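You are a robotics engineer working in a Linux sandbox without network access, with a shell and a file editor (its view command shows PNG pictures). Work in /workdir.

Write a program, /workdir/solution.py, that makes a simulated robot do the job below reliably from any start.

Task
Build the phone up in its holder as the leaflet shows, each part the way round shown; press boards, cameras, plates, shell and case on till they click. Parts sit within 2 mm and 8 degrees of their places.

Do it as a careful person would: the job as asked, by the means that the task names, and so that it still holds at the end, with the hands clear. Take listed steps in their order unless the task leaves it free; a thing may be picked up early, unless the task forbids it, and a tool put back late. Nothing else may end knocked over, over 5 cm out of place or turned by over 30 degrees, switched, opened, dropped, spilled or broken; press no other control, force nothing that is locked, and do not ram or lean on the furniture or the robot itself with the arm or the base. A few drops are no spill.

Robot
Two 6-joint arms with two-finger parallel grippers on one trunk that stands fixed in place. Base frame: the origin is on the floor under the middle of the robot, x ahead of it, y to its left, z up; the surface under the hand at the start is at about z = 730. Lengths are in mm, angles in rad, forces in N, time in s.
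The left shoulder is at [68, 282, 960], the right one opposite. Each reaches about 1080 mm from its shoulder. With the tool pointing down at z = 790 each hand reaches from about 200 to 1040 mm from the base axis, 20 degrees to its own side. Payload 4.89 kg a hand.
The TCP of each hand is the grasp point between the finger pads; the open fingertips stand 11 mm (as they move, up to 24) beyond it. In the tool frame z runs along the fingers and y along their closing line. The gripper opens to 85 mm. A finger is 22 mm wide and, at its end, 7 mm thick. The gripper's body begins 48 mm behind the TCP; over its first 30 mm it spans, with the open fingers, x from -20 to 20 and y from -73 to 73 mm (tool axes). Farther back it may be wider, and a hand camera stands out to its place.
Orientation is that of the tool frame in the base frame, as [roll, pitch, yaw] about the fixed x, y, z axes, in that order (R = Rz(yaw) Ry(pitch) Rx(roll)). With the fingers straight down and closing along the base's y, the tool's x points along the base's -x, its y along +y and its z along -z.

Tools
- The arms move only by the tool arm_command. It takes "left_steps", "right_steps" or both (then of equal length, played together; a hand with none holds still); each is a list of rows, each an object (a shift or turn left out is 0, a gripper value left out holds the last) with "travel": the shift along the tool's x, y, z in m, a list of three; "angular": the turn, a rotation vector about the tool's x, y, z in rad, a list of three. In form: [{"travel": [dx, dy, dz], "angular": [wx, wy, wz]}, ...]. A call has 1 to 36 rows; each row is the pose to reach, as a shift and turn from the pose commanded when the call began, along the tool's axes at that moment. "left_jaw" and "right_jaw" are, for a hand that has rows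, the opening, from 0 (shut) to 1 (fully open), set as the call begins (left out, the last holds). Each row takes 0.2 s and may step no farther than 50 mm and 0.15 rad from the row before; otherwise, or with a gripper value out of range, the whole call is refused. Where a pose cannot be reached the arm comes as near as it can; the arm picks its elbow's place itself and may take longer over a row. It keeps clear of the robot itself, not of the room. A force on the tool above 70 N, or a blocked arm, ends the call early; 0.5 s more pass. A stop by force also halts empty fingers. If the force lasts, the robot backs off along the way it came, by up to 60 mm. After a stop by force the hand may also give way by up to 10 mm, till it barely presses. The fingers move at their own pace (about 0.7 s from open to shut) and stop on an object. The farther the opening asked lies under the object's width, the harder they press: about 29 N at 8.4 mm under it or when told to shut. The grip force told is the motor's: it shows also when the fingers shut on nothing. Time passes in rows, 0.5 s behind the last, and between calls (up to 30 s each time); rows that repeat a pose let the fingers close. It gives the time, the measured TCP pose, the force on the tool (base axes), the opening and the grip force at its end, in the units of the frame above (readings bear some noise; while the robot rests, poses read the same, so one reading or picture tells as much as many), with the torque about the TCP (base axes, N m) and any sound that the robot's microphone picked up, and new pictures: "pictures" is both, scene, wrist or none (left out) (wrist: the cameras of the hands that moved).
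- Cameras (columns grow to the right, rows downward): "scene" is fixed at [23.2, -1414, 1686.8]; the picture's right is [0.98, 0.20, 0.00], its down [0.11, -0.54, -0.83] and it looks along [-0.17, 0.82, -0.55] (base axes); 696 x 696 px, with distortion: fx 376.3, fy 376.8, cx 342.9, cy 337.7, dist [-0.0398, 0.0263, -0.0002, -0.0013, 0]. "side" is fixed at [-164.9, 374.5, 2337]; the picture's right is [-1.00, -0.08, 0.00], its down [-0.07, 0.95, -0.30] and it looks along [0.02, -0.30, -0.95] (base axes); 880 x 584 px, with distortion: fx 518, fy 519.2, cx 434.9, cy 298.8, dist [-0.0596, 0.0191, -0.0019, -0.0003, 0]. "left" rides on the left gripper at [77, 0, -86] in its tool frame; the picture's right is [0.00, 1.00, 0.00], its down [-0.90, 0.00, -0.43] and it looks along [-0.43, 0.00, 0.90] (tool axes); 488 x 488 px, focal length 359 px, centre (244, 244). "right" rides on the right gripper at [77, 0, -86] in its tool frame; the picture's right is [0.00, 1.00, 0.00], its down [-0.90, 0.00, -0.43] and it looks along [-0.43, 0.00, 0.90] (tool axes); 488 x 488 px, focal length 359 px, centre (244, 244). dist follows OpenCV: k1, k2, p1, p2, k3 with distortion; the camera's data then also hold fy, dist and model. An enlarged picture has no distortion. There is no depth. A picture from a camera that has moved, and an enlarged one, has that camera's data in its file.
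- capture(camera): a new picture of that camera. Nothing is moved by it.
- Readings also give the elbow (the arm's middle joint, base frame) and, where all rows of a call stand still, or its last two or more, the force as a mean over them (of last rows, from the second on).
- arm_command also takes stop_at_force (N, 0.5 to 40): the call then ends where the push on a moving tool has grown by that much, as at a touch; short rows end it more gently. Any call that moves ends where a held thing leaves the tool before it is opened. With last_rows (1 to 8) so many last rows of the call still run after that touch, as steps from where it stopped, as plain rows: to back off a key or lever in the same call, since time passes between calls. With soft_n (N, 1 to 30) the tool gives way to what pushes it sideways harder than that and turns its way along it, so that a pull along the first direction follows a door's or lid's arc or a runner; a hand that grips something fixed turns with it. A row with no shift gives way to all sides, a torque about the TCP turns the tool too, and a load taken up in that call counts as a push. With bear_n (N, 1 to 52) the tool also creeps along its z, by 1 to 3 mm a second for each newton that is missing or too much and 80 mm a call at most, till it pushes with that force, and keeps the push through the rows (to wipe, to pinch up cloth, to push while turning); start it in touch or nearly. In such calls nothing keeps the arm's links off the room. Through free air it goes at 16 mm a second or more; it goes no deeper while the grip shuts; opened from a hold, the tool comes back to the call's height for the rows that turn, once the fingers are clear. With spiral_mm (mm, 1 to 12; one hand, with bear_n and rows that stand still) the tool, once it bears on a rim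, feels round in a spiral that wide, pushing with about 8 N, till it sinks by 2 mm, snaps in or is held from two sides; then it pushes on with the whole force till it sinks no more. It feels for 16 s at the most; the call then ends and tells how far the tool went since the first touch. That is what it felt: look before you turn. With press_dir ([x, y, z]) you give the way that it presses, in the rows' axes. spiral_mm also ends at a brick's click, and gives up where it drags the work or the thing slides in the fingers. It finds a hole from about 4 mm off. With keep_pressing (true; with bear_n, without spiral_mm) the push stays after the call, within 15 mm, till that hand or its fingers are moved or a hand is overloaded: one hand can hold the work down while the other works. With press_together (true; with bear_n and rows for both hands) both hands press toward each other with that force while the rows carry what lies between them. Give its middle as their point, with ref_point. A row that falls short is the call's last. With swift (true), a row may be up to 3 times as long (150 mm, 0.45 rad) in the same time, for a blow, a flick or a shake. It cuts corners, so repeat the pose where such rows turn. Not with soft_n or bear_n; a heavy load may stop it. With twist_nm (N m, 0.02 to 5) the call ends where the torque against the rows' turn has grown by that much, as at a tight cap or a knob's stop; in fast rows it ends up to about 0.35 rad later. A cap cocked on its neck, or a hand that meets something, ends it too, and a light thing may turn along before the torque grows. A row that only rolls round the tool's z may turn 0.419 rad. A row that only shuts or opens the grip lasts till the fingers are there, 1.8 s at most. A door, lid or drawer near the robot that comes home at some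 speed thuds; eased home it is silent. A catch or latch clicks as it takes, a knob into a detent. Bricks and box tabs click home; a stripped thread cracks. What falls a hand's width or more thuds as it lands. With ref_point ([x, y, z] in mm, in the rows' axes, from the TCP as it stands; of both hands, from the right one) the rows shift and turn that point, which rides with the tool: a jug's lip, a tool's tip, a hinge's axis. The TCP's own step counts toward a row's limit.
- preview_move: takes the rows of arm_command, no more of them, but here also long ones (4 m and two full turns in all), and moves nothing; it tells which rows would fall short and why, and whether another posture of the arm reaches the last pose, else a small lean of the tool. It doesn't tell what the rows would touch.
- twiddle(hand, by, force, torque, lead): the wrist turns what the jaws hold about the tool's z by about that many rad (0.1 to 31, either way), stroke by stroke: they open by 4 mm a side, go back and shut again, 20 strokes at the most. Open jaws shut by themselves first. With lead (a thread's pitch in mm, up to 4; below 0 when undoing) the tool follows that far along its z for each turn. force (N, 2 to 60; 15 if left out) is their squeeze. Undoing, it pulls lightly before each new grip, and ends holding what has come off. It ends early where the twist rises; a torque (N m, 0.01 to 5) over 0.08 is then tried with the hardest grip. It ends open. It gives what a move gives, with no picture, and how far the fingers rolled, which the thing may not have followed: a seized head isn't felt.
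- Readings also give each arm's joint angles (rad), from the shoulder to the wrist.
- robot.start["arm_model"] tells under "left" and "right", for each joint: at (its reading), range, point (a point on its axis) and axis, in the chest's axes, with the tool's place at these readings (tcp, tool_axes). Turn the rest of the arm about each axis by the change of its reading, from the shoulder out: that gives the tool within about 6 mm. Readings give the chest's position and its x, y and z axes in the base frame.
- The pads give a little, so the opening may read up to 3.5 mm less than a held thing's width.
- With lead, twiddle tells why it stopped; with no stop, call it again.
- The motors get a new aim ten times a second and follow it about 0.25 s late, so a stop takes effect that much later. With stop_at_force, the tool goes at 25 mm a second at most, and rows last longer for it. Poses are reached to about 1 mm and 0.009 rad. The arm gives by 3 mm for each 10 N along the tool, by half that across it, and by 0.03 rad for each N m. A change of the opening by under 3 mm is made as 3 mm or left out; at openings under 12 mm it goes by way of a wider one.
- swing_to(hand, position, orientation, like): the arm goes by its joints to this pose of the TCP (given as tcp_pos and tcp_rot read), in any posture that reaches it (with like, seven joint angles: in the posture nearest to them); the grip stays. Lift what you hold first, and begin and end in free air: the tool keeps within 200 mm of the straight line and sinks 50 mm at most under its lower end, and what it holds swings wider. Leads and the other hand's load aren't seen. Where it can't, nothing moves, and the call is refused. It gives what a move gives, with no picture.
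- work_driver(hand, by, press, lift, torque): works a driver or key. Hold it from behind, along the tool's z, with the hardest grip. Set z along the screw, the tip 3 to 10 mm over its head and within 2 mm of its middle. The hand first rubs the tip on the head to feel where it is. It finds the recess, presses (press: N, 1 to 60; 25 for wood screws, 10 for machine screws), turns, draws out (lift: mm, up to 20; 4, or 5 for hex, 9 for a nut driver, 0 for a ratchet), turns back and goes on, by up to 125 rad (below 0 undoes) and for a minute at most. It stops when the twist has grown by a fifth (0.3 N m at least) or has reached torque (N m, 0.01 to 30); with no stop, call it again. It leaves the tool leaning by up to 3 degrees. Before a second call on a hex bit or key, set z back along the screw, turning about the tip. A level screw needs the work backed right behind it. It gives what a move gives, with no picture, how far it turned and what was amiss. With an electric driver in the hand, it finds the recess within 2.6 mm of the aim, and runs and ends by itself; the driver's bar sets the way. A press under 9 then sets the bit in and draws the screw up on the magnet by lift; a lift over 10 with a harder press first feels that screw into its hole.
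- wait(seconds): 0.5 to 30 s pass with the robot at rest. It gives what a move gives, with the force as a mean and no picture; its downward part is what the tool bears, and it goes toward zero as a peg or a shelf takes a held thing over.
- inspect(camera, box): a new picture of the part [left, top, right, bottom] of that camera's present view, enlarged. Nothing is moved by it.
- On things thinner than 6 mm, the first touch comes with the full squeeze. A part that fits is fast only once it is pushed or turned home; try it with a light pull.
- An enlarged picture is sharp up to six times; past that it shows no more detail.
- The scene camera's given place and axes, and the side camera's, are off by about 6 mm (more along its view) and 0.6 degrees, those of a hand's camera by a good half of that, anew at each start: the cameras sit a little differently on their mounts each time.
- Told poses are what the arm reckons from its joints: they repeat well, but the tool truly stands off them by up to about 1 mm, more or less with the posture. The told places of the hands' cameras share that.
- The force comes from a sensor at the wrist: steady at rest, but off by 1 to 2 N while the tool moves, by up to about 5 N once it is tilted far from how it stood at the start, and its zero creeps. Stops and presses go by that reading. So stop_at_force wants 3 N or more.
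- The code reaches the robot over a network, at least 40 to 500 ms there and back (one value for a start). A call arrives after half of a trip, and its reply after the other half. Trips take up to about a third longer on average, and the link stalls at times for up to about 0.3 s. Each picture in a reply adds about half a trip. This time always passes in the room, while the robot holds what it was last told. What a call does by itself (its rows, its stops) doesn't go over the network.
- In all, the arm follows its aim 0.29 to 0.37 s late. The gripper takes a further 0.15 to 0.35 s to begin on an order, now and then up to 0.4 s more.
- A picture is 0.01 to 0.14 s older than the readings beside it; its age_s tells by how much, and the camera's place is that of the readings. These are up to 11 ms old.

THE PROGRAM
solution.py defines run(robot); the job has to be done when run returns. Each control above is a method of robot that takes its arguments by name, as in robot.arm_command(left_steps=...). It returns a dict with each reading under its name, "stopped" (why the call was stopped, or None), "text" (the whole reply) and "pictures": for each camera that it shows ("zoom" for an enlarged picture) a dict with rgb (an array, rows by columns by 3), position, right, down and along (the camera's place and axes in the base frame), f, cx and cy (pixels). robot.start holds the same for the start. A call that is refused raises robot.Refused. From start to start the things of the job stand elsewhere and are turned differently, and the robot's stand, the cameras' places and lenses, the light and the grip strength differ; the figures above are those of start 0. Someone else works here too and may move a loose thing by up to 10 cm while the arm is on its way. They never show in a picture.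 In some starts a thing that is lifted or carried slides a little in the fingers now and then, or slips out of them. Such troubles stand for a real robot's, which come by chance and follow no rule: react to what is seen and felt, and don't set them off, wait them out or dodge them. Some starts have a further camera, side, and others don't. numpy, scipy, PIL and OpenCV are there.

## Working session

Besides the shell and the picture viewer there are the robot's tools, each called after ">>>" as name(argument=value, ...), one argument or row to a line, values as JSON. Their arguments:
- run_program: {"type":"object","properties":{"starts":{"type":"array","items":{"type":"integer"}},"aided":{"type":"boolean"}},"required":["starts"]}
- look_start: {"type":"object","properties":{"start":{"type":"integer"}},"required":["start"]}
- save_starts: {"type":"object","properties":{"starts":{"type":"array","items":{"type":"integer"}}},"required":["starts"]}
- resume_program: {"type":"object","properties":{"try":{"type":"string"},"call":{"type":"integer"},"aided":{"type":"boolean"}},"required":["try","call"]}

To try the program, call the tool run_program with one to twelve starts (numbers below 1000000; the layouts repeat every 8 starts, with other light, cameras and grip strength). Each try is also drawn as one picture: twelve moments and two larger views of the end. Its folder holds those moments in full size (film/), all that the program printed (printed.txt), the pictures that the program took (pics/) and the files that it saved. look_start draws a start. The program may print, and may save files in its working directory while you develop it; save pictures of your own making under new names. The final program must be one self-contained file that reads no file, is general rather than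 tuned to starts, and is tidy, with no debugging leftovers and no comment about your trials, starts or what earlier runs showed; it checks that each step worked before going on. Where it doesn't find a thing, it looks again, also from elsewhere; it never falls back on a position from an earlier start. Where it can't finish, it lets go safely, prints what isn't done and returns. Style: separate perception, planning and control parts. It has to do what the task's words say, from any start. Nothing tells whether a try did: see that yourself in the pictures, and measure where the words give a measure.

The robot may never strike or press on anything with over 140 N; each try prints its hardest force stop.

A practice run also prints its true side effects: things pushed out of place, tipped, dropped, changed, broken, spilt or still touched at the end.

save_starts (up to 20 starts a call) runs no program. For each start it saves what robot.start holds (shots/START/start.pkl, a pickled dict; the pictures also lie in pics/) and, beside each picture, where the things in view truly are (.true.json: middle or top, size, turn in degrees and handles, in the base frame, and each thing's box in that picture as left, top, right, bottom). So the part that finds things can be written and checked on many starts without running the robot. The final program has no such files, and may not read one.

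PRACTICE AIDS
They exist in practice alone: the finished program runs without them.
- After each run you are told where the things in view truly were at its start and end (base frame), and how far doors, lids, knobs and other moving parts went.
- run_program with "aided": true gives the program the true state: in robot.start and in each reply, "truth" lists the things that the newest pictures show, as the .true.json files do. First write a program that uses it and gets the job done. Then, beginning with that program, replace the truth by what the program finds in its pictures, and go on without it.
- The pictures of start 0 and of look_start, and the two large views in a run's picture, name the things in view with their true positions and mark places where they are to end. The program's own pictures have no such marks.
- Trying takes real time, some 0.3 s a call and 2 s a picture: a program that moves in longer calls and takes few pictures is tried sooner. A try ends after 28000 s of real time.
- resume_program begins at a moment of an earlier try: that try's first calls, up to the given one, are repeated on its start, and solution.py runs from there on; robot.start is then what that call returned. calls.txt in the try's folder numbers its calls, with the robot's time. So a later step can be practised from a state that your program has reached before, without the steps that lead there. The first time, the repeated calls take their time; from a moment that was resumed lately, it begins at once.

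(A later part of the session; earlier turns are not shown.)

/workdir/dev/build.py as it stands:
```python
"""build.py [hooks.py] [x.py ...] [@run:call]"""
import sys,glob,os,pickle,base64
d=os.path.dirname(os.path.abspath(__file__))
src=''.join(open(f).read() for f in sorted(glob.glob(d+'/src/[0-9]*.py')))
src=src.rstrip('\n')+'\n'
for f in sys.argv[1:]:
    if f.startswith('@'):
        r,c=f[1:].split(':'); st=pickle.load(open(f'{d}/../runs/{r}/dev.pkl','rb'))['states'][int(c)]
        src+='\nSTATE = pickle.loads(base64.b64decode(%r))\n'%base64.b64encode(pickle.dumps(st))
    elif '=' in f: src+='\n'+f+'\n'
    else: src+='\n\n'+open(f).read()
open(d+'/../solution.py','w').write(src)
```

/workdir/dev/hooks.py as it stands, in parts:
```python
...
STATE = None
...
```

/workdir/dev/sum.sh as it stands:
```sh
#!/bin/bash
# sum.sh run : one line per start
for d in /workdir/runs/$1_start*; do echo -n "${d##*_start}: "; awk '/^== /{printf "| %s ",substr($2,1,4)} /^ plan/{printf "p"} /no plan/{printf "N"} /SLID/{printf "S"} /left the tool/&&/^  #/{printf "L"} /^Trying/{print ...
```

>>> run_program(
  starts=[24,25,26,27,28,29,30,31],
)

```text
start 24: the program ran to its end; ended at 6 s after 5 calls; force stops 0; side effects: none; picture: runs/022_start24/film.png
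truly, at the start (base frame, mm): earpiece middle [583.0, 247.0, 736.0], turned -97.0 degrees; loudspeaker middle [481.0, 217.0, 736.0], turned -92.0 degrees; lithium battery middle [630.0, -165.0, 743.0], turned -90.0 degrees; sim carrier middle [630.0, -250.0, 741.0], turned -90.0 degrees; main board middle [530.0, 195.0, 741.0], turned -90.0 degrees; board shield middle [602.0, 197.0, 739.0], turned -95.0 degrees; large camera middle [440.0, 195.0, 744.0], turned -90.0 degrees; charging board middle [606.0, 156.0, 739.0], turned -92.0 degrees; antenna plate middle [530.0, 255.0, 741.0], turned -90.0 degrees; rear shell middle [440.0, -200.0, 743.0], turned -90.0 degrees; bumper case middle [536.0, -212.0, 745.0], turned -96.0 degrees; precision driver middle [662.0, 387.0, 795.0], turned -90.0 degrees; precision driver middle [662.0, 423.0, 795.0], turned -90.0 degrees; precision driver middle [662.0, 351.0, 795.0], turned -90.0 degrees; precision driver middle [626.0, 387.0, 795.0], turned -90.0 degrees; precision driver middle [626.0, 423.0, 795.0], turned -90.0 degrees
truly, at the end (base frame, mm): earpiece middle [583.0, 247.0, 736.0], turned -97.0 degrees; loudspeaker middle [481.0, 217.0, 736.0], turned -92.0 degrees; lithium battery middle [630.0, -165.0, 743.0], turned -90.0 degrees; sim carrier middle [630.0, -250.0, 741.0], turned -90.0 degrees; main board middle [530.0, 195.0, 741.0], turned -90.0 degrees; board shield middle [602.0, 197.0, 739.0], turned -95.0 degrees; large camera middle [440.0, 195.0, 744.0], turned -90.0 degrees; charging board middle [606.0, 156.0, 739.0], turned -92.0 degrees; antenna plate middle [530.0, 255.0, 741.0], turned -90.0 degrees; rear shell middle [440.0, -200.0, 743.0], turned -90.0 degrees; bumper case middle [536.0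, -212.0, 745.0], turned -96.0 degrees; phone chassis middle [580.0, 0.0, 755.0], turned -90.0 degrees; polishing cloth middle [662.0, -579.0, 754.0], its own corners [[599.0, -625.0, 733.0], [671.0, -673.0, 740.0], [695.0, -623.0, 733.0], [658.0, -475.0, 731.0]], 18% lying open; phone leaflet middle [833.0, 103.0, 863.0], turned -84.0 degrees; stand leaflet middle [834.0, 610.0, 863.0], turned -90.0 degrees
....................................................................................................................................................................................................................................................................................................................................................................................................................................................................................................................................................................................................................................................................................................................................................................................................................................................................................................................................................................................................................................................................................................................................................................................................................................................................................................................................................................................................................................................................................................................................................................................................................................................................................................................................................................................................................................................................................................................................................................................................................................................................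...............................................................................................................................................................................................................................................................................................................................................................................................................................................................................................................................

start 25: the program ran to its end; ended at 7 s after 5 calls; force stops 0; side effects: none; picture: runs/022_start25/film.png
truly, at the start (base frame, mm): earpiece middle [579.0, 247.0, 736.0], turned -91.0 degrees; loudspeaker middle [476.0, 223.0, 736.0], turned -93.0 degrees; lithium battery middle [633.0, -168.0, 743.0], turned -86.0 degrees; sim carrier middle [618.0, -241.0, 738.0], turned -76.0 degrees; main board middle [530.0, 210.0, 740.0], turned -89.0 degrees; board shield middle [594.0, 203.0, 738.0], turned -105.0 degrees; large camera middle [440.0, 195.0, 744.0], turned -90.0 degrees; charging board middle [621.0, 156.0, 739.0], turned -90.0 degrees; antenna plate middle [530.0, 255.0, 741.0], turned -90.0 degrees; rear shell middle [440.0, -200.0, 743.0], turned -90.0 degrees; bumper case middle [535.0, -200.0, 745.0], turned -90.0 degrees; precision driver middle [662.0, 387.0, 795.0], turned -90.0 degrees; precision driver middle [662.0, 351.0, 795.0], turned -90.0 degrees; precision driver middle [626.0, 387.0, 795.0], turned -90.0 degrees; precision driver middle [662.0, 423.0, 795.0], turned -90.0 degrees; precision driver middle [626.0, 351.0, 795.0], turned -90.0 degrees
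truly, at the end (base frame, mm): earpiece middle [579.0, 247.0, 736.0], turned -91.0 degrees; loudspeaker middle [476.0, 223.0, 736.0], turned -93.0 degrees; lithium battery middle [633.0, -168.0, 743.0], turned -86.0 degrees; sim carrier middle [618.0, -241.0, 738.0], turned -76.0 degrees; main board middle [530.0, 210.0, 740.0], turned -89.0 degrees; board shield middle [594.0, 203.0, 738.0], turned -105.0 degrees; large camera middle [440.0, 195.0, 744.0], turned -90.0 degrees; charging board middle [621.0, 156.0, 739.0], turned -90.0 degrees; antenna plate middle [530.0, 255.0, 741.0], turned -90.0 degrees; rear shell middle [440.0, -200.0, 743.0], turned -90.0 degrees; bumper case middle [535.0, -200.0, 745.0], turned -90.0 degrees; phone chassis middle [580.0, 0.0, 755.0], turned -90.0 degrees; phone leaflet middle [864.0, 23.0, 863.0], turned -103.0 degrees; stand leaflet middle [834.0, 610.0, 863.0], turned -90.0 degrees
..............................................................................................................................................................................................................................................................................................................................................................................................................................................................................................................................................................................................................................................................................................................................................................................................................................................................................................................................................................................................................................................................................................................................................................................................................................................................................................................................................................................................................................................................................................................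.....................................................................................................................................................................................................................................................................................................................................................................................................................................................................................................................................................................................................................................................................................................................................................................................................................................................................................................................................................................................................................................................................................

start 26: the program ran to its end; ended at 5 s after 5 calls; force stops 0; side effects: none; picture: runs/022_start26/film.png
truly, at the start (base frame, mm): vibration motor middle [440.0, 140.0, 743.0], turned -90.0 degrees; earpiece middle [585.0, 151.0, 736.0], turned -110.0 degrees; loudspeaker middle [480.0, 189.0, 736.0], turned -81.0 degrees; lithium battery middle [630.0, -165.0, 743.0], turned -90.0 degrees; sim carrier middle [634.0, -238.0, 737.0], turned -104.0 degrees; main board middle [549.0, 197.0, 740.0], turned -84.0 degrees; board shield middle [620.0, 195.0, 741.0], turned -90.0 degrees; large camera middle [440.0, 195.0, 744.0], turned -90.0 degrees; small camera middle [530.0, 140.0, 743.0], turned -90.0 degrees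; charging board middle [620.0, 140.0, 742.0], turned -90.0 degrees; antenna plate middle [549.0, 255.0, 741.0], turned -90.0 degrees; rear shell middle [440.0, -200.0, 743.0], turned -90.0 degrees; bumper case middle [535.0, -200.0, 745.0], turned -90.0 degrees; precision driver middle [626.0, 351.0, 795.0], turned -90.0 degrees; precision driver middle [662.0, 351.0, 795.0], turned -90.0 degrees; precision driver middle [626.0, 387.0, 795.0], turned -90.0 degrees
truly, at the end (base frame, mm): vibration motor middle [440.0, 140.0, 743.0], turned -90.0 degrees; earpiece middle [585.0, 151.0, 736.0], turned -110.0 degrees; loudspeaker middle [480.0, 189.0, 736.0], turned -81.0 degrees; lithium battery middle [630.0, -165.0, 743.0], turned -90.0 degrees; sim carrier middle [634.0, -238.0, 737.0], turned -104.0 degrees; main board middle [549.0, 197.0, 740.0], turned -84.0 degrees; board shield middle [620.0, 195.0, 741.0], turned -90.0 degrees; large camera middle [440.0, 195.0, 744.0], turned -90.0 degrees; small camera middle [530.0, 140.0, 743.0], turned -90.0 degrees; charging board middle [620.0, 140.0, 742.0], turned -90.0 degrees; antenna plate middle [549.0, 255.0, 741.0], turned -90.0 degrees; rear shell middle [440.0, -200.0, 743.0], turned -90.0 degrees; bumper case middle [535.0, -200.0, 745.0], turned -90.0 degrees; phone chassis middle [580.0, 0.0, 755.0], turned -90.0 degrees; precision driver middle [626.0, 459.0, 795.0], turned -90.0 degrees; precision driver middle [664.0, 459.0, 795.0], turned -90.0 degrees
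................................................................................................................................................................................................................................................................................................................................................................................................................................................................................................................................................................................................................................................................................................................................................................................................................................................................................................................................................................................................................................................................................................................................................................................................................................................................................................................................................................................................................................................................................................................................................................................................................................................................................................................................................................................................................................................................................................................................................................................................................................................................................................................................................................................................................................................................................................................................................................................................................................................................................................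...................................................................................................

start 27: the program ran to its end; ended at 5 s after 5 calls; force stops 0; side effects: none; picture: runs/022_start27/film.png
truly, at the start (base frame, mm): earpiece middle [620.0, 255.0, 743.0], turned -90.0 degrees; loudspeaker middle [434.0, 238.0, 736.0], turned -90.0 degrees; lithium battery middle [630.0, -165.0, 743.0], turned -90.0 degrees; sim carrier middle [632.0, -238.0, 737.0], turned -99.0 degrees; main board middle [530.0, 195.0, 741.0], turned -90.0 degrees; board shield middle [619.0, 207.0, 740.0], turned -86.0 degrees; large camera middle [440.0, 195.0, 744.0], turned -90.0 degrees; charging board middle [579.0, 166.0, 735.0], turned -93.0 degrees; antenna plate middle [565.0, 255.0, 738.0], turned -90.0 degrees; rear shell middle [440.0, -200.0, 743.0], turned -90.0 degrees; bumper case middle [535.0, -200.0, 745.0], turned -90.0 degrees; precision driver middle [662.0, 351.0, 795.0], turned -90.0 degrees; precision driver middle [626.0, 351.0, 795.0], turned -90.0 degrees; precision driver middle [662.0, 387.0, 795.0], turned -90.0 degrees; precision driver middle [626.0, 387.0, 795.0], turned -90.0 degrees; precision driver middle [662.0, 423.0, 795.0], turned -90.0 degrees
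truly, at the end (base frame, mm): earpiece middle [620.0, 255.0, 743.0], turned -90.0 degrees; loudspeaker middle [434.0, 238.0, 736.0], turned -90.0 degrees; lithium battery middle [630.0, -165.0, 743.0], turned -90.0 degrees; sim carrier middle [632.0, -238.0, 737.0], turned -99.0 degrees; main board middle [530.0, 195.0, 741.0], turned -90.0 degrees; board shield middle [619.0, 207.0, 740.0], turned -86.0 degrees; large camera middle [440.0, 195.0, 744.0], turned -90.0 degrees; charging board middle [579.0, 166.0, 735.0], turned -93.0 degrees; antenna plate middle [565.0, 255.0, 738.0], turned -90.0 degrees; rear shell middle [440.0, -200.0, 743.0], turned -90.0 degrees; bumper case middle [535.0, -200.0, 745.0], turned -90.0 degrees; phone chassis middle [580.0, 0.0, 755.0], turned -90.0 degrees; phone leaflet middle [860.0, 4.0, 863.0], turned -93.0 degrees; precision driver middle [664.0, 459.0, 795.0], turned -90.0 degrees; stand leaflet middle [833.0, 610.0, 863.0], turned -90.0 degrees; precision driver middle [626.0, 459.0, 795.0], turned -90.0 degrees
.......................................................................................................................................................................................................................................................................................................................................................................................................................................................................................................................................................................................................................................................................................................................................................................................................................................................................................................................................................................................................................................................................................................................................................................................................................................................................................................................................................................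............................................................................................................................................................................................................................................................................................................................................................................................................................................................................................................................................................................................................................................................................................................................................................................................................................................................................................................................................................................................................................................................................................................................................................................................................................

start 28: the program ran to its end; ended at 6 s after 5 calls; force stops 0; side effects: none; picture: runs/022_start28/film.png
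truly, at the start (base frame, mm): vibration motor middle [440.0, 140.0, 743.0], turned -90.0 degrees; earpiece middle [595.0, 258.0, 736.0], turned -86.0 degrees; loudspeaker middle [461.0, 239.0, 736.0], turned -93.0 degrees; lithium battery middle [630.0, -165.0, 743.0], turned -90.0 degrees; sim carrier middle [620.0, -252.0, 740.0], turned -85.0 degrees; main board middle [530.0, 195.0, 741.0], turned -90.0 degrees; board shield middle [616.0, 216.0, 738.0], turned -79.0 degrees; large camera middle [440.0, 195.0, 744.0], turned -90.0 degrees; small camera middle [617.0, 140.0, 743.0], turned -95.0 degrees; charging board middle [582.0, 159.0, 735.0], turned -64.0 degrees; antenna plate middle [531.0, 239.0, 738.0], turned -100.0 degrees; rear shell middle [440.0, -200.0, 743.0], turned -90.0 degrees; bumper case middle [535.0, -200.0, 745.0], turned -90.0 degrees; precision driver middle [626.0, 351.0, 795.0], turned -90.0 degrees; precision driver middle [626.0, 387.0, 795.0], turned -90.0 degrees; precision driver middle [662.0, 351.0, 795.0], turned -90.0 degrees
truly, at the end (base frame, mm): vibration motor middle [440.0, 140.0, 743.0], turned -90.0 degrees; earpiece middle [595.0, 258.0, 736.0], turned -86.0 degrees; loudspeaker middle [461.0, 239.0, 736.0], turned -93.0 degrees; lithium battery middle [630.0, -165.0, 743.0], turned -90.0 degrees; sim carrier middle [620.0, -252.0, 740.0], turned -85.0 degrees; main board middle [530.0, 195.0, 741.0], turned -90.0 degrees; board shield middle [616.0, 216.0, 738.0], turned -79.0 degrees; large camera middle [440.0, 195.0, 744.0], turned -90.0 degrees; small camera middle [617.0, 140.0, 743.0], turned -95.0 degrees; charging board middle [582.0, 159.0, 735.0], turned -64.0 degrees; antenna plate middle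 [531.0, 239.0, 738.0], turned -100.0 degrees; rear shell middle [440.0, -200.0, 743.0], turned -90.0 degrees; bumper case middle [535.0, -200.0, 745.0], turned -90.0 degrees; phone chassis middle [580.0, 0.0, 755.0], turned -90.0 degrees; phone leaflet middle [796.0, 11.0, 863.0], turned -94.0 degrees; polishing cloth middle [662.0, -579.0, 754.0], its own corners [[599.0, -625.0, 733.0], [671.0, -673.0, 740.0], [695.0, -623.0, 733.0], [658.0, -475.0, 731.0]], 18% lying open
...............................................................................................................................................................................................................................................................................................................................................................................................................................................................................................................................................................................................................................................................................................................................................................................................................................................................................................................................................................................................................................................................................................................................................................................................................................................................................................................................................................................................................................................................................................................................................................................................................................................................................................................................................................................................................................................................................................................................................................................................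....................................................................................................................................................................................................................................................................................................................................................................................................................................................................................................................................................................................................

start 29: the program ran to its end; ended at 6 s after 5 calls; force stops 0; side effects: none; picture: runs/022_start29/film.png
truly, at the start (base frame, mm): vibration motor middle [440.0, 140.0, 743.0], turned -90.0 degrees; earpiece middle [607.0, 250.0, 738.0], turned -61.0 degrees; loudspeaker middle [475.0, 192.0, 736.0], turned -97.0 degrees; lithium battery middle [630.0, -165.0, 743.0], turned -90.0 degrees; sim carrier middle [630.0, -250.0, 741.0], turned -90.0 degrees; main board middle [530.0, 177.0, 739.0], turned -91.0 degrees; board shield middle [620.0, 179.0, 738.0], turned -94.0 degrees; large camera middle [440.0, 195.0, 744.0], turned -90.0 degrees; small camera middle [530.0, 140.0, 743.0], turned -90.0 degrees; charging board middle [620.0, 140.0, 742.0], turned -90.0 degrees; antenna plate middle [530.0, 255.0, 741.0], turned -90.0 degrees; rear shell middle [440.0, -200.0, 743.0], turned -90.0 degrees; bumper case middle [535.0, -200.0, 745.0], turned -90.0 degrees; precision driver middle [626.0, 351.0, 795.0], turned -90.0 degrees; precision driver middle [626.0, 387.0, 795.0], turned -90.0 degrees; precision driver middle [662.0, 351.0, 795.0], turned -90.0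 degrees
truly, at the end (base frame, mm): vibration motor middle [440.0, 140.0, 743.0], turned -90.0 degrees; earpiece middle [607.0, 250.0, 738.0], turned -61.0 degrees; loudspeaker middle [475.0, 192.0, 736.0], turned -97.0 degrees; lithium battery middle [630.0, -165.0, 743.0], turned -90.0 degrees; sim carrier middle [630.0, -250.0, 741.0], turned -90.0 degrees; main board middle [530.0, 177.0, 739.0], turned -91.0 degrees; board shield middle [620.0, 179.0, 738.0], turned -94.0 degrees; large camera middle [440.0, 195.0, 744.0], turned -90.0 degrees; small camera middle [530.0, 140.0, 743.0], turned -90.0 degrees; charging board middle [620.0, 140.0, 742.0], turned -90.0 degrees; antenna plate middle [530.0, 255.0, 741.0], turned -90.0 degrees; rear shell middle [440.0, -200.0, 743.0], turned -90.0 degrees; bumper case middle [535.0, -200.0, 745.0], turned -90.0 degrees; phone chassis middle [580.0, 0.0, 755.0], turned -90.0 degrees; polishing cloth middle [662.0, -579.0, 754.0], its own corners [[599.0, -625.0, 733.0], [671.0, -673.0, 740.0], [695.0, -623.0, 733.0], [658.0, -475.0, 731.0]], 18% lying open
....................................................................................................................................................................................................................................................................................................................................................................................................................................................................................................................................................................................................................................................................................................................................................................................................................................................................................................................................................................................................................................................................................................................................................................................................................................................................................................................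...............................................................................................................................................................................................................................................................................................................................................................................................................................................................................................................................................................................................................................................................................................................................................................................................................................................................................................................................................................................................................................................................................................................................................................................................................................................................................

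start 30: the program ran to its end; ended at 7 s after 5 calls; force stops 0; side effects: none; picture: runs/022_start30/film.png
truly, at the start (base frame, mm): vibration motor middle [440.0, 140.0, 743.0], turned -90.0 degrees; earpiece middle [622.0, 241.0, 736.0], turned 91.0 degrees; loudspeaker middle [445.0, 239.0, 736.0], turned -91.0 degrees; lithium battery middle [630.0, -165.0, 743.0], turned -90.0 degrees; sim carrier middle [632.0, -249.0, 741.0], turned -95.0 degrees; main board middle [539.0, 194.0, 741.0], turned -91.0 degrees; board shield middle [612.0, 195.0, 741.0], turned -91.0 degrees; large camera middle [440.0, 195.0, 744.0], turned -90.0 degrees; small camera middle [530.0, 140.0, 743.0], turned -90.0 degrees; charging board middle [620.0, 140.0, 742.0], turned -90.0 degrees; antenna plate middle [530.0, 255.0, 741.0], turned -90.0 degrees; rear shell middle [440.0, -200.0, 743.0], turned -90.0 degrees; bumper case middle [528.0, -204.0, 745.0], turned -86.0 degrees; precision driver middle [626.0, 351.0, 795.0], turned -90.0 degrees; precision driver middle [662.0, 351.0, 795.0], turned -90.0 degrees; precision driver middle [626.0, 387.0, 795.0], turned -90.0 degrees
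truly, at the end (base frame, mm): vibration motor middle [440.0, 140.0, 743.0], turned -90.0 degrees; earpiece middle [622.0, 241.0, 736.0], turned 91.0 degrees; loudspeaker middle [445.0, 239.0, 736.0], turned -91.0 degrees; lithium battery middle [630.0, -165.0, 743.0], turned -90.0 degrees; sim carrier middle [632.0, -249.0, 741.0], turned -95.0 degrees; main board middle [539.0, 194.0, 741.0], turned -91.0 degrees; board shield middle [612.0, 195.0, 741.0], turned -91.0 degrees; large camera middle [440.0, 195.0, 744.0], turned -90.0 degrees; small camera middle [530.0, 140.0, 743.0], turned -90.0 degrees; charging board middle [620.0, 140.0, 742.0], turned -90.0 degrees; antenna plate middle [530.0, 255.0, 741.0], turned -90.0 degrees; rear shell middle [440.0, -200.0, 743.0], turned -90.0 degrees; bumper case middle [528.0, -204.0, 745.0], turned -86.0 degrees; polishing cloth middle [662.0, -579.0, 754.0], its own corners [[599.0, -625.0, 733.0], [671.0, -673.0, 740.0], [696.0, -623.0, 733.0], [658.0, -474.0, 731.0]], 18% lying open; stock box middle [980.0, -460.0, 755.0], turned -94.0 degrees; phone chassis middle [580.0, 0.0, 755.0], turned -90.0 degrees
...............................................................................................................................................................................................................................................................................................................................................................................................................................................................................................................................................................................................................................................................................................................................................................................................................................................................................................................................................................................................................................................................................................................................................................................................................................................................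....................................................................................................................................................................................................................................................................................................................................................................................................................................................................................................................................................................................................................................................................................................................................................................................................................................................................................................................................................................................................................................................................................................................................................................................................................................................................................................................................

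start 31: the program ran to its end; ended at 6 s after 5 calls; force stops 0; side effects: none; picture: runs/022_start31/film.png
truly, at the start (base frame, mm): earpiece middle [631.0, 241.0, 736.0], turned -119.0 degrees; loudspeaker middle [477.0, 224.0, 736.0], turned -88.0 degrees; lithium battery middle [630.0, -165.0, 743.0], turned -90.0 degrees; sim carrier middle [636.0, -251.0, 741.0], turned -93.0 degrees; main board middle [529.0, 195.0, 741.0], turned -88.0 degrees; board shield middle [618.0, 197.0, 741.0], turned -87.0 degrees; large camera middle [440.0, 195.0, 744.0], turned -90.0 degrees; small camera middle [530.0, 140.0, 743.0], turned -90.0 degrees; charging board middle [578.0, 149.0, 735.0], turned -80.0 degrees; antenna plate middle [530.0, 255.0, 741.0], turned -90.0 degrees; rear shell middle [440.0, -200.0, 743.0], turned -90.0 degrees; bumper case middle [541.0, -203.0, 745.0], turned -93.0 degrees; precision driver middle [626.0, 351.0, 795.0], turned -90.0 degrees; precision driver middle [626.0, 387.0, 795.0], turned -90.0 degrees; precision driver middle [662.0, 351.0, 795.0], turned -90.0 degrees; precision driver middle [662.0, 387.0, 795.0], turned -90.0 degrees
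truly, at the end (base frame, mm): earpiece middle [631.0, 241.0, 736.0], turned -119.0 degrees; loudspeaker middle [477.0, 224.0, 736.0], turned -88.0 degrees; lithium battery middle [630.0, -165.0, 743.0], turned -90.0 degrees; sim carrier middle [636.0, -251.0, 741.0], turned -93.0 degrees; main board middle [529.0, 195.0, 741.0], turned -88.0 degrees; board shield middle [618.0, 197.0, 741.0], turned -87.0 degrees; large camera middle [440.0, 195.0, 744.0], turned -90.0 degrees; small camera middle [530.0, 140.0, 743.0], turned -90.0 degrees; charging board middle [578.0, 149.0, 735.0], turned -80.0 degrees; antenna plate middle [530.0, 255.0, 741.0], turned -90.0 degrees; rear shell middle [440.0, -200.0, 743.0], turned -90.0 degrees; bumper case middle [541.0, -203.0, 745.0], turned -93.0 degrees; phone chassis middle [580.0, 0.0, 755.0], turned -90.0 degrees; phone leaflet middle [870.0, 57.0, 863.0], turned -75.0 degrees
................................................................................................................................................................................................................................................................................................................................................................................................................................................................................................................................................................................................................................................................................................................................................................................................................................................................................................................................................................................................................................................................................................................................................................................................................................................................................................................................................................................................................................................................................................................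...................................................................................................................................................................................................................................................................................................................................................................................................................................................................................................................................................................................................................................................................................................................................................................................................................................................................................................................................................................................................................................................................................
```

```bash
cd /workdir; dev/sum.sh 022 | cut -c1-420; grep -h "^bearings" runs/022_start*/printed.txt | sed 's/.*tray//; s/  */ /g' | paste - - ; grep -h -B1 "^Trying\|^Stopped" runs/022_start*/printed.txt | grep -v '^--' | cut -c1-140 | sed 's/  */ /g' | head -50
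```

```text
24: 
   <run_path>.Trouble: the left arm did not get where it was sent (None) [293,1]
25: 
   <run_path>.Trouble: the left arm did not get where it was sent (None) [293,0]
26: 
   <run_path>.Trouble: the left arm did not get where it was sent (None) [293,1]
27: 
   <run_path>.Trouble: the left arm did not get where it was sent (None) [293,1]
28: 
   <run_path>.Trouble: the left arm did not get where it was sent (None) [293,1]
29: 
   <run_path>.Trouble: the left arm did not get where it was sent (None) [293,1]
30: 
   <run_path>.Trouble: the left arm did not get where it was sent (None) [293,1]
31: 
   <run_path>.Trouble: the left arm did not get where it was sent (None) [293,1]
```

```bash
cd /workdir && sed -i "s#else: src+='\\\\n\\\\n'+open(f).read()#else: src+='\\\\n\\\\n'+open(os.path.join(d,f)).read()#" dev/build.py && python3 dev/build.py hooks.py && python3 -m py_compile solution.py && grep -c "def experiment\|^STATE = pickle" solution.py; tail -3 dev/build.py
```

```text
0
    elif '=' in f: src+='\n'+f+'\n'
    else: src+='\n\n'+open(os.path.join(d,f)).read()
open(d+'/../solution.py','w').write(src)
```

>>> run_program(
  starts=[32,33,34,35,36,37,38,39],
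)

```text
start 32: the program ran to its end; ended at 1106 s after 630 calls; force stops 0; side effects: none; picture: runs/023_start32/film.png
truly, at the start (base frame, mm): vibration motor middle [440.0, 140.0, 743.0], turned -90.0 degrees; earpiece middle [583.0, 247.0, 736.0], turned -97.0 degrees; loudspeaker middle [481.0, 217.0, 736.0], turned -92.0 degrees; lithium battery middle [630.0, -165.0, 743.0], turned -90.0 degrees; sim carrier middle [630.0, -250.0, 741.0], turned -90.0 degrees; main board middle [530.0, 195.0, 741.0], turned -90.0 degrees; board shield middle [602.0, 197.0, 739.0], turned -95.0 degrees; large camera middle [440.0, 195.0, 744.0], turned -90.0 degrees; small camera middle [530.0, 140.0, 743.0], turned -90.0 degrees; charging board middle [606.0, 156.0, 739.0], turned -92.0 degrees; antenna plate middle [530.0, 255.0, 741.0], turned -90.0 degrees; rear shell middle [440.0, -200.0, 743.0], turned -90.0 degrees; bumper case middle [536.0, -212.0, 745.0], turned -96.0 degrees; precision driver middle [626.0, 351.0, 795.0], turned -90.0 degrees; precision driver middle [662.0, 351.0, 795.0], turned -90.0 degrees; precision driver middle [626.0, 387.0, 795.0], turned -90.0 degrees
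truly, at the end (base frame, mm): earpiece middle [580.0, 58.0, 756.0], turned -91.0 degrees; loudspeaker middle [592.0, -51.0, 756.0], turned -90.0 degrees; lithium battery middle [580.0, -7.0, 756.0], turned -90.0 degrees; sim carrier middle [563.0, 39.0, 753.0], turned -90.0 degrees; main board middle [573.0, 39.0, 757.0], turned -90.0 degrees; board shield middle [573.0, 39.0, 760.0], turned -90.0 degrees; large camera middle [599.0, 54.0, 757.0], turned -89.0 degrees; small camera middle [599.0, 40.0, 756.0], turned -90.0 degrees; charging board middle [567.0, -50.0, 755.0], turned -90.0 degrees; antenna plate middle [580.0, -50.0, 760.0], turned -90.0 degrees; rear shell middle [580.0, 0.0, 759.0], turned -90.0 degrees; bumper case middle [580.0, 0.0, 758.0], turned -90.0 degrees; precision driver middle [626.0, 351.0, 795.0], turned -90.0 degrees; precision driver middle [626.0, 387.0, 795.0], turned -90.0 degrees; precision driver middle [662.0, 351.0, 795.0], turned -90.0 degrees; precision driver middle [626.0, 423.0, 795.0], turned -90.0 degrees
.............................................................................................................................................................................................................................................................................................................................................................................................................................................................................................................................................................................................................................................................................................................................................................................................................................................................................................................................................................................................................................................................................................................................................................................................................................................................................................................................................................................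......................................................................................................................................................................................................................................................................................................................................................................................................................................................................................................................................................................................................................................................................................................................................................................................................................................................................................................................................................................................................................................................................................................................................................................................................................

start 33: the program ran to its end; ended at 1160 s after 706 calls; force stops 0; side effects: none; picture: runs/023_start33/film.png
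truly, at the start (base frame, mm): earpiece middle [579.0, 247.0, 736.0], turned -91.0 degrees; loudspeaker middle [475.0, 223.0, 736.0], turned -93.0 degrees; lithium battery middle [633.0, -168.0, 743.0], turned -86.0 degrees; sim carrier middle [618.0, -241.0, 738.0], turned -75.0 degrees; main board middle [530.0, 210.0, 740.0], turned -89.0 degrees; board shield middle [594.0, 203.0, 738.0], turned -105.0 degrees; charging board middle [621.0, 156.0, 739.0], turned -90.0 degrees; antenna plate middle [530.0, 255.0, 741.0], turned -90.0 degrees; rear shell middle [440.0, -200.0, 743.0], turned -90.0 degrees; bumper case middle [535.0, -200.0, 745.0], turned -90.0 degrees; precision driver middle [662.0, 351.0, 795.0], turned -90.0 degrees; precision driver middle [662.0, 387.0, 795.0], turned -90.0 degrees; precision driver middle [662.0, 423.0, 795.0], turned -90.0 degrees; precision driver middle [626.0, 351.0, 795.0], turned -90.0 degrees; precision driver middle [626.0, 387.0, 795.0], turned -90.0 degrees; precision driver middle [626.0, 423.0, 795.0], turned -90.0 degrees
truly, at the end (base frame, mm): earpiece middle [580.0, 58.0, 756.0], turned -90.0 degrees; loudspeaker middle [593.0, -50.0, 756.0], turned -90.0 degrees; lithium battery middle [581.0, -7.0, 756.0], turned -90.0 degrees; sim carrier middle [603.0, -244.0, 734.0], turned -95.0 degrees; main board middle [573.0, 39.0, 757.0], turned -90.0 degrees; board shield middle [573.0, 39.0, 760.0], turned -90.0 degrees; charging board middle [567.0, -50.0, 755.0], turned -90.0 degrees; antenna plate middle [580.0, -50.0, 760.0], turned -90.0 degrees; rear shell middle [580.0, 1.0, 759.0], turned -90.0 degrees; bumper case middle [535.0, -200.0, 745.0], turned -90.0 degrees; precision driver middle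 [626.0, 351.0, 795.0], turned -90.0 degrees; precision driver middle [626.0, 387.0, 795.0], turned -90.0 degrees; precision driver middle [662.0, 351.0, 795.0], turned -90.0 degrees; precision driver middle [626.0, 423.0, 795.0], turned -90.0 degrees; bit ring middle [435.0, 405.0, 741.0], turned -90.0 degrees; precision driver middle [662.0, 387.0, 795.0], turned -90.0 degrees
..................................................................................................................................................................................................................................................................................................................................................................................................................................................................................................................................................................................................................................................................................................................................................................................................................................................................................................................................................................................................................................................................................................................................................................................................................................................................................................................................................................................................................................................................................................................................................................................................................................................................................................................................................................................................................................................................................................................................................................................................................................................................................................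.................................................................................................................................................................................................................................................................................................................................................................................................................................................................................................

start 34: the program ran to its end; ended at 880 s after 533 calls; force stops 0; side effects: none; picture: runs/023_start34/film.png
truly, at the start (base frame, mm): earpiece middle [585.0, 151.0, 736.0], turned -110.0 degrees; loudspeaker middle [480.0, 189.0, 736.0], turned -81.0 degrees; lithium battery middle [630.0, -165.0, 743.0], turned -90.0 degrees; sim carrier middle [634.0, -238.0, 737.0], turned -104.0 degrees; main board middle [549.0, 197.0, 740.0], turned -84.0 degrees; board shield middle [620.0, 195.0, 741.0], turned -90.0 degrees; large camera middle [440.0, 195.0, 744.0], turned -90.0 degrees; small camera middle [530.0, 140.0, 743.0], turned -90.0 degrees; charging board middle [620.0, 140.0, 742.0], turned -90.0 degrees; antenna plate middle [549.0, 255.0, 741.0], turned -90.0 degrees; rear shell middle [440.0, -200.0, 743.0], turned -90.0 degrees; bumper case middle [535.0, -200.0, 745.0], turned -90.0 degrees; precision driver middle [626.0, 351.0, 795.0], turned -90.0 degrees; precision driver middle [662.0, 351.0, 795.0], turned -90.0 degrees; precision driver middle [626.0, 387.0, 795.0], turned -90.0 degrees; precision driver middle [662.0, 387.0, 795.0], turned -90.0 degrees
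truly, at the end (base frame, mm): earpiece middle [580.0, 58.0, 756.0], turned -90.0 degrees; loudspeaker middle [592.0, -51.0, 756.0], turned -90.0 degrees; lithium battery middle [580.0, -8.0, 756.0], turned -90.0 degrees; main board middle [573.0, 39.0, 757.0], turned -90.0 degrees; board shield middle [573.0, 39.0, 760.0], turned -90.0 degrees; large camera middle [599.0, 54.0, 757.0], turned -91.0 degrees; small camera middle [599.0, 40.0, 756.0], turned -89.0 degrees; charging board middle [567.0, -51.0, 755.0], turned -92.0 degrees; antenna plate middle [580.0, -51.0, 760.0], turned -89.0 degrees; rear shell middle [580.0, 0.0, 759.0], turned -90.0 degrees; bumper case middle [580.0, 0.0, 758.0], turned -90.0 degrees; precision driver middle [626.0, 351.0, 795.0], turned -90.0 degrees; precision driver middle [626.0, 387.0, 795.0], turned -90.0 degrees; spare bit middle [548.0, 367.0, 748.0], turned -90.0 degrees; precision driver middle [662.0, 351.0, 795.0], turned -90.0 degrees; precision driver middle [626.0, 423.0, 795.0], turned -90.0 degrees
..............................................................................................................................................................................................................................................................................................................................................................................................................................................................................................................................................................................................................................................................................................................................................................................................................................................................................................................................................................................................................................................................................................................................................................................................................................................................................................................................................................................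.....................................................................................................................................................................................................................................................................................................................................................................................................................................................................................................................................................................................................................................................................................................................................................................................................................................................................................................................................................................................................................................................................................................................................................................................................................

start 35: the program ran to its end; ended at 1132 s after 580 calls; force stops 0; side effects: none; picture: runs/023_start35/film.png
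truly, at the start (base frame, mm): vibration motor middle [440.0, 140.0, 743.0], turned -90.0 degrees; earpiece middle [620.0, 255.0, 743.0], turned -90.0 degrees; loudspeaker middle [434.0, 238.0, 736.0], turned -90.0 degrees; lithium battery middle [630.0, -165.0, 743.0], turned -90.0 degrees; sim carrier middle [632.0, -238.0, 737.0], turned -99.0 degrees; main board middle [530.0, 195.0, 741.0], turned -90.0 degrees; board shield middle [619.0, 206.0, 740.0], turned -86.0 degrees; large camera middle [440.0, 195.0, 744.0], turned -90.0 degrees; small camera middle [530.0, 140.0, 743.0], turned -90.0 degrees; charging board middle [579.0, 166.0, 735.0], turned -93.0 degrees; antenna plate middle [565.0, 255.0, 738.0], turned -90.0 degrees; rear shell middle [440.0, -200.0, 743.0], turned -90.0 degrees; bumper case middle [535.0, -200.0, 745.0], turned -90.0 degrees; precision driver middle [626.0, 351.0, 795.0], turned -90.0 degrees; precision driver middle [626.0, 387.0, 795.0], turned -90.0 degrees; precision driver middle [662.0, 351.0, 795.0], turned -90.0 degrees
truly, at the end (base frame, mm): vibration motor middle [599.0, 30.0, 756.0], turned -90.0 degrees; earpiece middle [581.0, 58.0, 756.0], turned -90.0 degrees; loudspeaker middle [592.0, -50.0, 756.0], turned -90.0 degrees; lithium battery middle [580.0, -8.0, 756.0], turned -90.0 degrees; main board middle [573.0, 39.0, 757.0], turned -90.0 degrees; board shield middle [573.0, 39.0, 760.0], turned -90.0 degrees; large camera middle [599.0, 54.0, 757.0], turned -90.0 degrees; small camera middle [599.0, 40.0, 756.0], turned -89.0 degrees; charging board middle [567.0, -51.0, 755.0], turned -92.0 degrees; antenna plate middle [580.0, -51.0, 760.0], turned -89.0 degrees; rear shell middle [580.0, 0.0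, 759.0], turned -90.0 degrees; bumper case middle [580.0, 0.0, 758.0], turned -90.0 degrees; precision driver middle [626.0, 351.0, 795.0], turned -90.0 degrees; precision driver middle [626.0, 387.0, 795.0], turned -90.0 degrees; spare bit middle [548.0, 342.0, 748.0], turned -90.0 degrees; spare bit middle [548.0, 367.0, 748.0], turned -90.0 degrees
.............................................................................................................................................................................................................................................................................................................................................................................................................................................................................................................................................................................................................................................................................................................................................................................................................................................................................................................................................................................................................................................................................................................................................................................................................................................................................................................................................................................................................................................................................................................................................................................................................................................................................................................................................................................................................................................................................................................................................................................................................................................................................................................................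......................................................................................................................................................................................................................................................................................................................................................................................................................................................................

start 36: the program ran to its end; ended at 1293 s after 705 calls; force stops 0; side effects: none; picture: runs/023_start36/film.png
truly, at the start (base frame, mm): earpiece middle [595.0, 258.0, 736.0], turned -86.0 degrees; loudspeaker middle [461.0, 239.0, 736.0], turned -93.0 degrees; lithium battery middle [630.0, -165.0, 743.0], turned -90.0 degrees; sim carrier middle [620.0, -252.0, 740.0], turned -85.0 degrees; main board middle [530.0, 195.0, 741.0], turned -90.0 degrees; board shield middle [616.0, 216.0, 738.0], turned -79.0 degrees; small camera middle [617.0, 140.0, 743.0], turned -95.0 degrees; charging board middle [582.0, 159.0, 735.0], turned -64.0 degrees; antenna plate middle [531.0, 239.0, 738.0], turned -100.0 degrees; rear shell middle [440.0, -200.0, 743.0], turned -90.0 degrees; bumper case middle [535.0, -200.0, 745.0], turned -90.0 degrees; precision driver middle [626.0, 351.0, 795.0], turned -90.0 degrees; precision driver middle [662.0, 351.0, 795.0], turned -90.0 degrees; precision driver middle [626.0, 387.0, 795.0], turned -90.0 degrees; precision driver middle [662.0, 387.0, 795.0], turned -90.0 degrees; precision driver middle [626.0, 423.0, 795.0], turned -90.0 degrees
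truly, at the end (base frame, mm): earpiece middle [580.0, 58.0, 756.0], turned -90.0 degrees; loudspeaker middle [592.0, -51.0, 756.0], turned -91.0 degrees; lithium battery middle [580.0, -7.0, 756.0], turned -90.0 degrees; sim carrier middle [617.0, -213.0, 734.0], turned -68.0 degrees; main board middle [573.0, 39.0, 757.0], turned -90.0 degrees; board shield middle [573.0, 39.0, 760.0], turned -90.0 degrees; small camera middle [599.0, 40.0, 756.0], turned -91.0 degrees; charging board middle [567.0, -50.0, 755.0], turned -91.0 degrees; antenna plate middle [580.0, -50.0, 760.0], turned -89.0 degrees; rear shell middle [580.0, 0.0, 759.0], turned -90.0 degrees; bumper case middle [535.0, -200.0, 745.0], turned -90.0 degrees; precision driver middle [626.0, 351.0, 795.0], turned -90.0 degrees; precision driver middle [626.0, 387.0, 795.0], turned -90.0 degrees; precision driver middle [662.0, 351.0, 795.0], turned -90.0 degrees; precision driver middle [626.0, 423.0, 795.0], turned -90.0 degrees; bit ring middle [435.0, 405.0, 741.0], turned -90.0 degrees
...........................................................................................................................................................................................................................................................................................................................................................................................................................................................................................................................................................................................................................................................................................................................................................................................................................................................................................................................................................................................................................................................................................................................................................................................................................................................................................................................................................................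........................................................................................................................................................................................................................................................................................................................................................................................................................................................................................................................................................................................................................................................................................................................................................................................................................................................................................................................................................................................................................................................................................................................................................................................................................

start 37: the program ran to its end; ended at 1115 s after 649 calls; force stops 0; side effects: none; picture: runs/023_start37/film.png
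truly, at the start (base frame, mm): earpiece middle [607.0, 250.0, 738.0], turned -61.0 degrees; loudspeaker middle [475.0, 192.0, 736.0], turned -97.0 degrees; lithium battery middle [630.0, -165.0, 743.0], turned -90.0 degrees; sim carrier middle [630.0, -250.0, 741.0], turned -90.0 degrees; main board middle [530.0, 177.0, 739.0], turned -91.0 degrees; board shield middle [620.0, 179.0, 738.0], turned -94.0 degrees; large camera middle [440.0, 195.0, 744.0], turned -90.0 degrees; small camera middle [530.0, 140.0, 743.0], turned -90.0 degrees; charging board middle [620.0, 140.0, 742.0], turned -90.0 degrees; antenna plate middle [530.0, 255.0, 741.0], turned -90.0 degrees; rear shell middle [440.0, -200.0, 743.0], turned -90.0 degrees; bumper case middle [535.0, -200.0, 745.0], turned -90.0 degrees; precision driver middle [626.0, 351.0, 795.0], turned -90.0 degrees; precision driver middle [662.0, 351.0, 795.0], turned -90.0 degrees; precision driver middle [626.0, 387.0, 795.0], turned -90.0 degrees; precision driver middle [662.0, 387.0, 795.0], turned -90.0 degrees
truly, at the end (base frame, mm): earpiece middle [581.0, 58.0, 756.0], turned -90.0 degrees; loudspeaker middle [593.0, -50.0, 756.0], turned -90.0 degrees; lithium battery middle [580.0, -7.0, 756.0], turned -90.0 degrees; sim carrier middle [563.0, 39.0, 753.0], turned -90.0 degrees; main board middle [573.0, 39.0, 757.0], turned -89.0 degrees; board shield middle [573.0, 39.0, 760.0], turned -90.0 degrees; large camera middle [599.0, 54.0, 757.0], turned -91.0 degrees; small camera middle [599.0, 40.0, 756.0], turned -90.0 degrees; charging board middle [567.0, -50.0, 755.0], turned -90.0 degrees; antenna plate middle [580.0, -50.0, 760.0], turned -89.0 degrees; rear shell middle [580.0, 0.0, 759.0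], turned -90.0 degrees; bumper case middle [580.0, 0.0, 758.0], turned -90.0 degrees; precision driver middle [626.0, 351.0, 795.0], turned -90.0 degrees; precision driver middle [626.0, 387.0, 795.0], turned -90.0 degrees; precision driver middle [662.0, 351.0, 795.0], turned -90.0 degrees; precision driver middle [626.0, 423.0, 795.0], turned -90.0 degrees
......................................................................................................................................................................................................................................................................................................................................................................................................................................................................................................................................................................................................................................................................................................................................................................................................................................................................................................................................................................................................................................................................................................................................................................................................................................................................................................................................................................................................................................................................................................................................................................................................................................................................................................................................................................................................................................................................................................................................................................................................................................................................................................................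.............................................................................................................................................................................................................................................................................................................................................................................................................................................................................

start 38: the program ran to its end; ended at 1290 s after 703 calls; force stops 0; side effects: none; picture: runs/023_start38/film.png
truly, at the start (base frame, mm): earpiece middle [622.0, 241.0, 736.0], turned 91.0 degrees; lithium battery middle [630.0, -165.0, 743.0], turned -90.0 degrees; sim carrier middle [632.0, -249.0, 741.0], turned -95.0 degrees; main board middle [540.0, 194.0, 741.0], turned -91.0 degrees; board shield middle [613.0, 195.0, 741.0], turned -91.0 degrees; charging board middle [620.0, 140.0, 742.0], turned -90.0 degrees; antenna plate middle [530.0, 255.0, 741.0], turned -90.0 degrees; rear shell middle [440.0, -200.0, 743.0], turned -90.0 degrees; bumper case middle [528.0, -204.0, 745.0], turned -86.0 degrees; precision driver middle [662.0, 351.0, 795.0], turned -90.0 degrees; precision driver middle [626.0, 351.0, 795.0], turned -90.0 degrees; precision driver middle [662.0, 387.0, 795.0], turned -90.0 degrees; precision driver middle [626.0, 387.0, 795.0], turned -90.0 degrees; precision driver middle [662.0, 423.0, 795.0], turned -90.0 degrees; precision driver middle [626.0, 423.0, 795.0], turned -90.0 degrees; spare bit middle [548.0, 342.0, 748.0], turned -90.0 degrees
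truly, at the end (base frame, mm): earpiece middle [580.0, 58.0, 756.0], turned 91.0 degrees; lithium battery middle [580.0, -8.0, 756.0], turned -90.0 degrees; sim carrier middle [563.0, 39.0, 753.0], turned -90.0 degrees; main board middle [573.0, 39.0, 757.0], turned -90.0 degrees; board shield middle [573.0, 39.0, 760.0], turned -90.0 degrees; charging board middle [567.0, -50.0, 755.0], turned -90.0 degrees; antenna plate middle [580.0, -50.0, 760.0], turned -89.0 degrees; rear shell middle [580.0, 0.0, 759.0], turned -90.0 degrees; bumper case middle [580.0, 0.0, 758.0], turned -90.0 degrees; precision driver middle [626.0, 351.0, 795.0], turned -90.0 degrees; precision driver middle [626.0, 387.0, 795.0], turned -90.0 degrees; spare bit middle [548.0, 342.0, 748.0], turned -90.0 degrees; spare bit middle [548.0, 367.0, 748.0], turned -90.0 degrees; precision driver middle [662.0, 351.0, 795.0], turned -90.0 degrees; precision driver middle [626.0, 423.0, 795.0], turned -90.0 degrees; spare bit middle [548.0, 392.0, 748.0], turned -90.0 degrees
....................................................................................................................................................................................................................................................................................................................................................................................................................................................................................................................................................................................................................................................................................................................................................................................................................................................................................................................................................................................................................................................................................................................................................................................................................................................................................................................................................................................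...............................................................................................................................................................................................................................................................................................................................................................................................................................................................................................................................................................................................................................................................................................................................................................................................................................................................................................................................................................................................................................................................................................................................................................................................................

start 39: the program ran to its end; ended at 1040 s after 619 calls; force stops 0; side effects: none; picture: runs/023_start39/film.png
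truly, at the start (base frame, mm): earpiece middle [631.0, 241.0, 736.0], turned -119.0 degrees; loudspeaker middle [477.0, 224.0, 736.0], turned -88.0 degrees; lithium battery middle [630.0, -165.0, 743.0], turned -90.0 degrees; sim carrier middle [636.0, -251.0, 741.0], turned -93.0 degrees; main board middle [529.0, 195.0, 741.0], turned -88.0 degrees; board shield middle [618.0, 197.0, 741.0], turned -87.0 degrees; small camera middle [530.0, 140.0, 743.0], turned -90.0 degrees; charging board middle [578.0, 149.0, 735.0], turned -80.0 degrees; antenna plate middle [530.0, 255.0, 741.0], turned -90.0 degrees; rear shell middle [440.0, -200.0, 743.0], turned -90.0 degrees; bumper case middle [541.0, -203.0, 745.0], turned -93.0 degrees; precision driver middle [626.0, 351.0, 795.0], turned -90.0 degrees; precision driver middle [662.0, 351.0, 795.0], turned -90.0 degrees; precision driver middle [626.0, 387.0, 795.0], turned -90.0 degrees; precision driver middle [662.0, 387.0, 795.0], turned -90.0 degrees; precision driver middle [626.0, 423.0, 795.0], turned -90.0 degrees
truly, at the end (base frame, mm): earpiece middle [580.0, 58.0, 756.0], turned -91.0 degrees; loudspeaker middle [592.0, -51.0, 756.0], turned -90.0 degrees; lithium battery middle [580.0, -7.0, 756.0], turned -90.0 degrees; sim carrier middle [563.0, 39.0, 753.0], turned -90.0 degrees; main board middle [573.0, 39.0, 757.0], turned -90.0 degrees; board shield middle [573.0, 39.0, 760.0], turned -90.0 degrees; small camera middle [599.0, 40.0, 756.0], turned -90.0 degrees; charging board middle [567.0, -50.0, 755.0], turned -89.0 degrees; antenna plate middle [580.0, -50.0, 760.0], turned -90.0 degrees; rear shell middle [580.0, 0.0, 759.0], turned -90.0 degrees; bumper case middle [580.0, 0.0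, 758.0], turned -90.0 degrees; precision driver middle [626.0, 351.0, 795.0], turned -90.0 degrees; precision driver middle [626.0, 387.0, 795.0], turned -90.0 degrees; spare bit middle [548.0, 342.0, 748.0], turned -90.0 degrees; spare bit middle [548.0, 367.0, 748.0], turned -90.0 degrees; precision driver middle [662.0, 351.0, 795.0], turned -90.0 degrees
......................................................................................................................................................................................................................................................................................................................................................................................................................................................................................................................................................................................................................................................................................................................................................................................................................................................................................................................................................................................................................................................................................................................................................................................................................................................................................................................................................................................................................................................................................................................................................................................................................................................................................................................................................................................................................................................................................................................................................................................................................................................................................................................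.............................................................................................................................................................................................................................................................................................................................................................................................................................................................................
```

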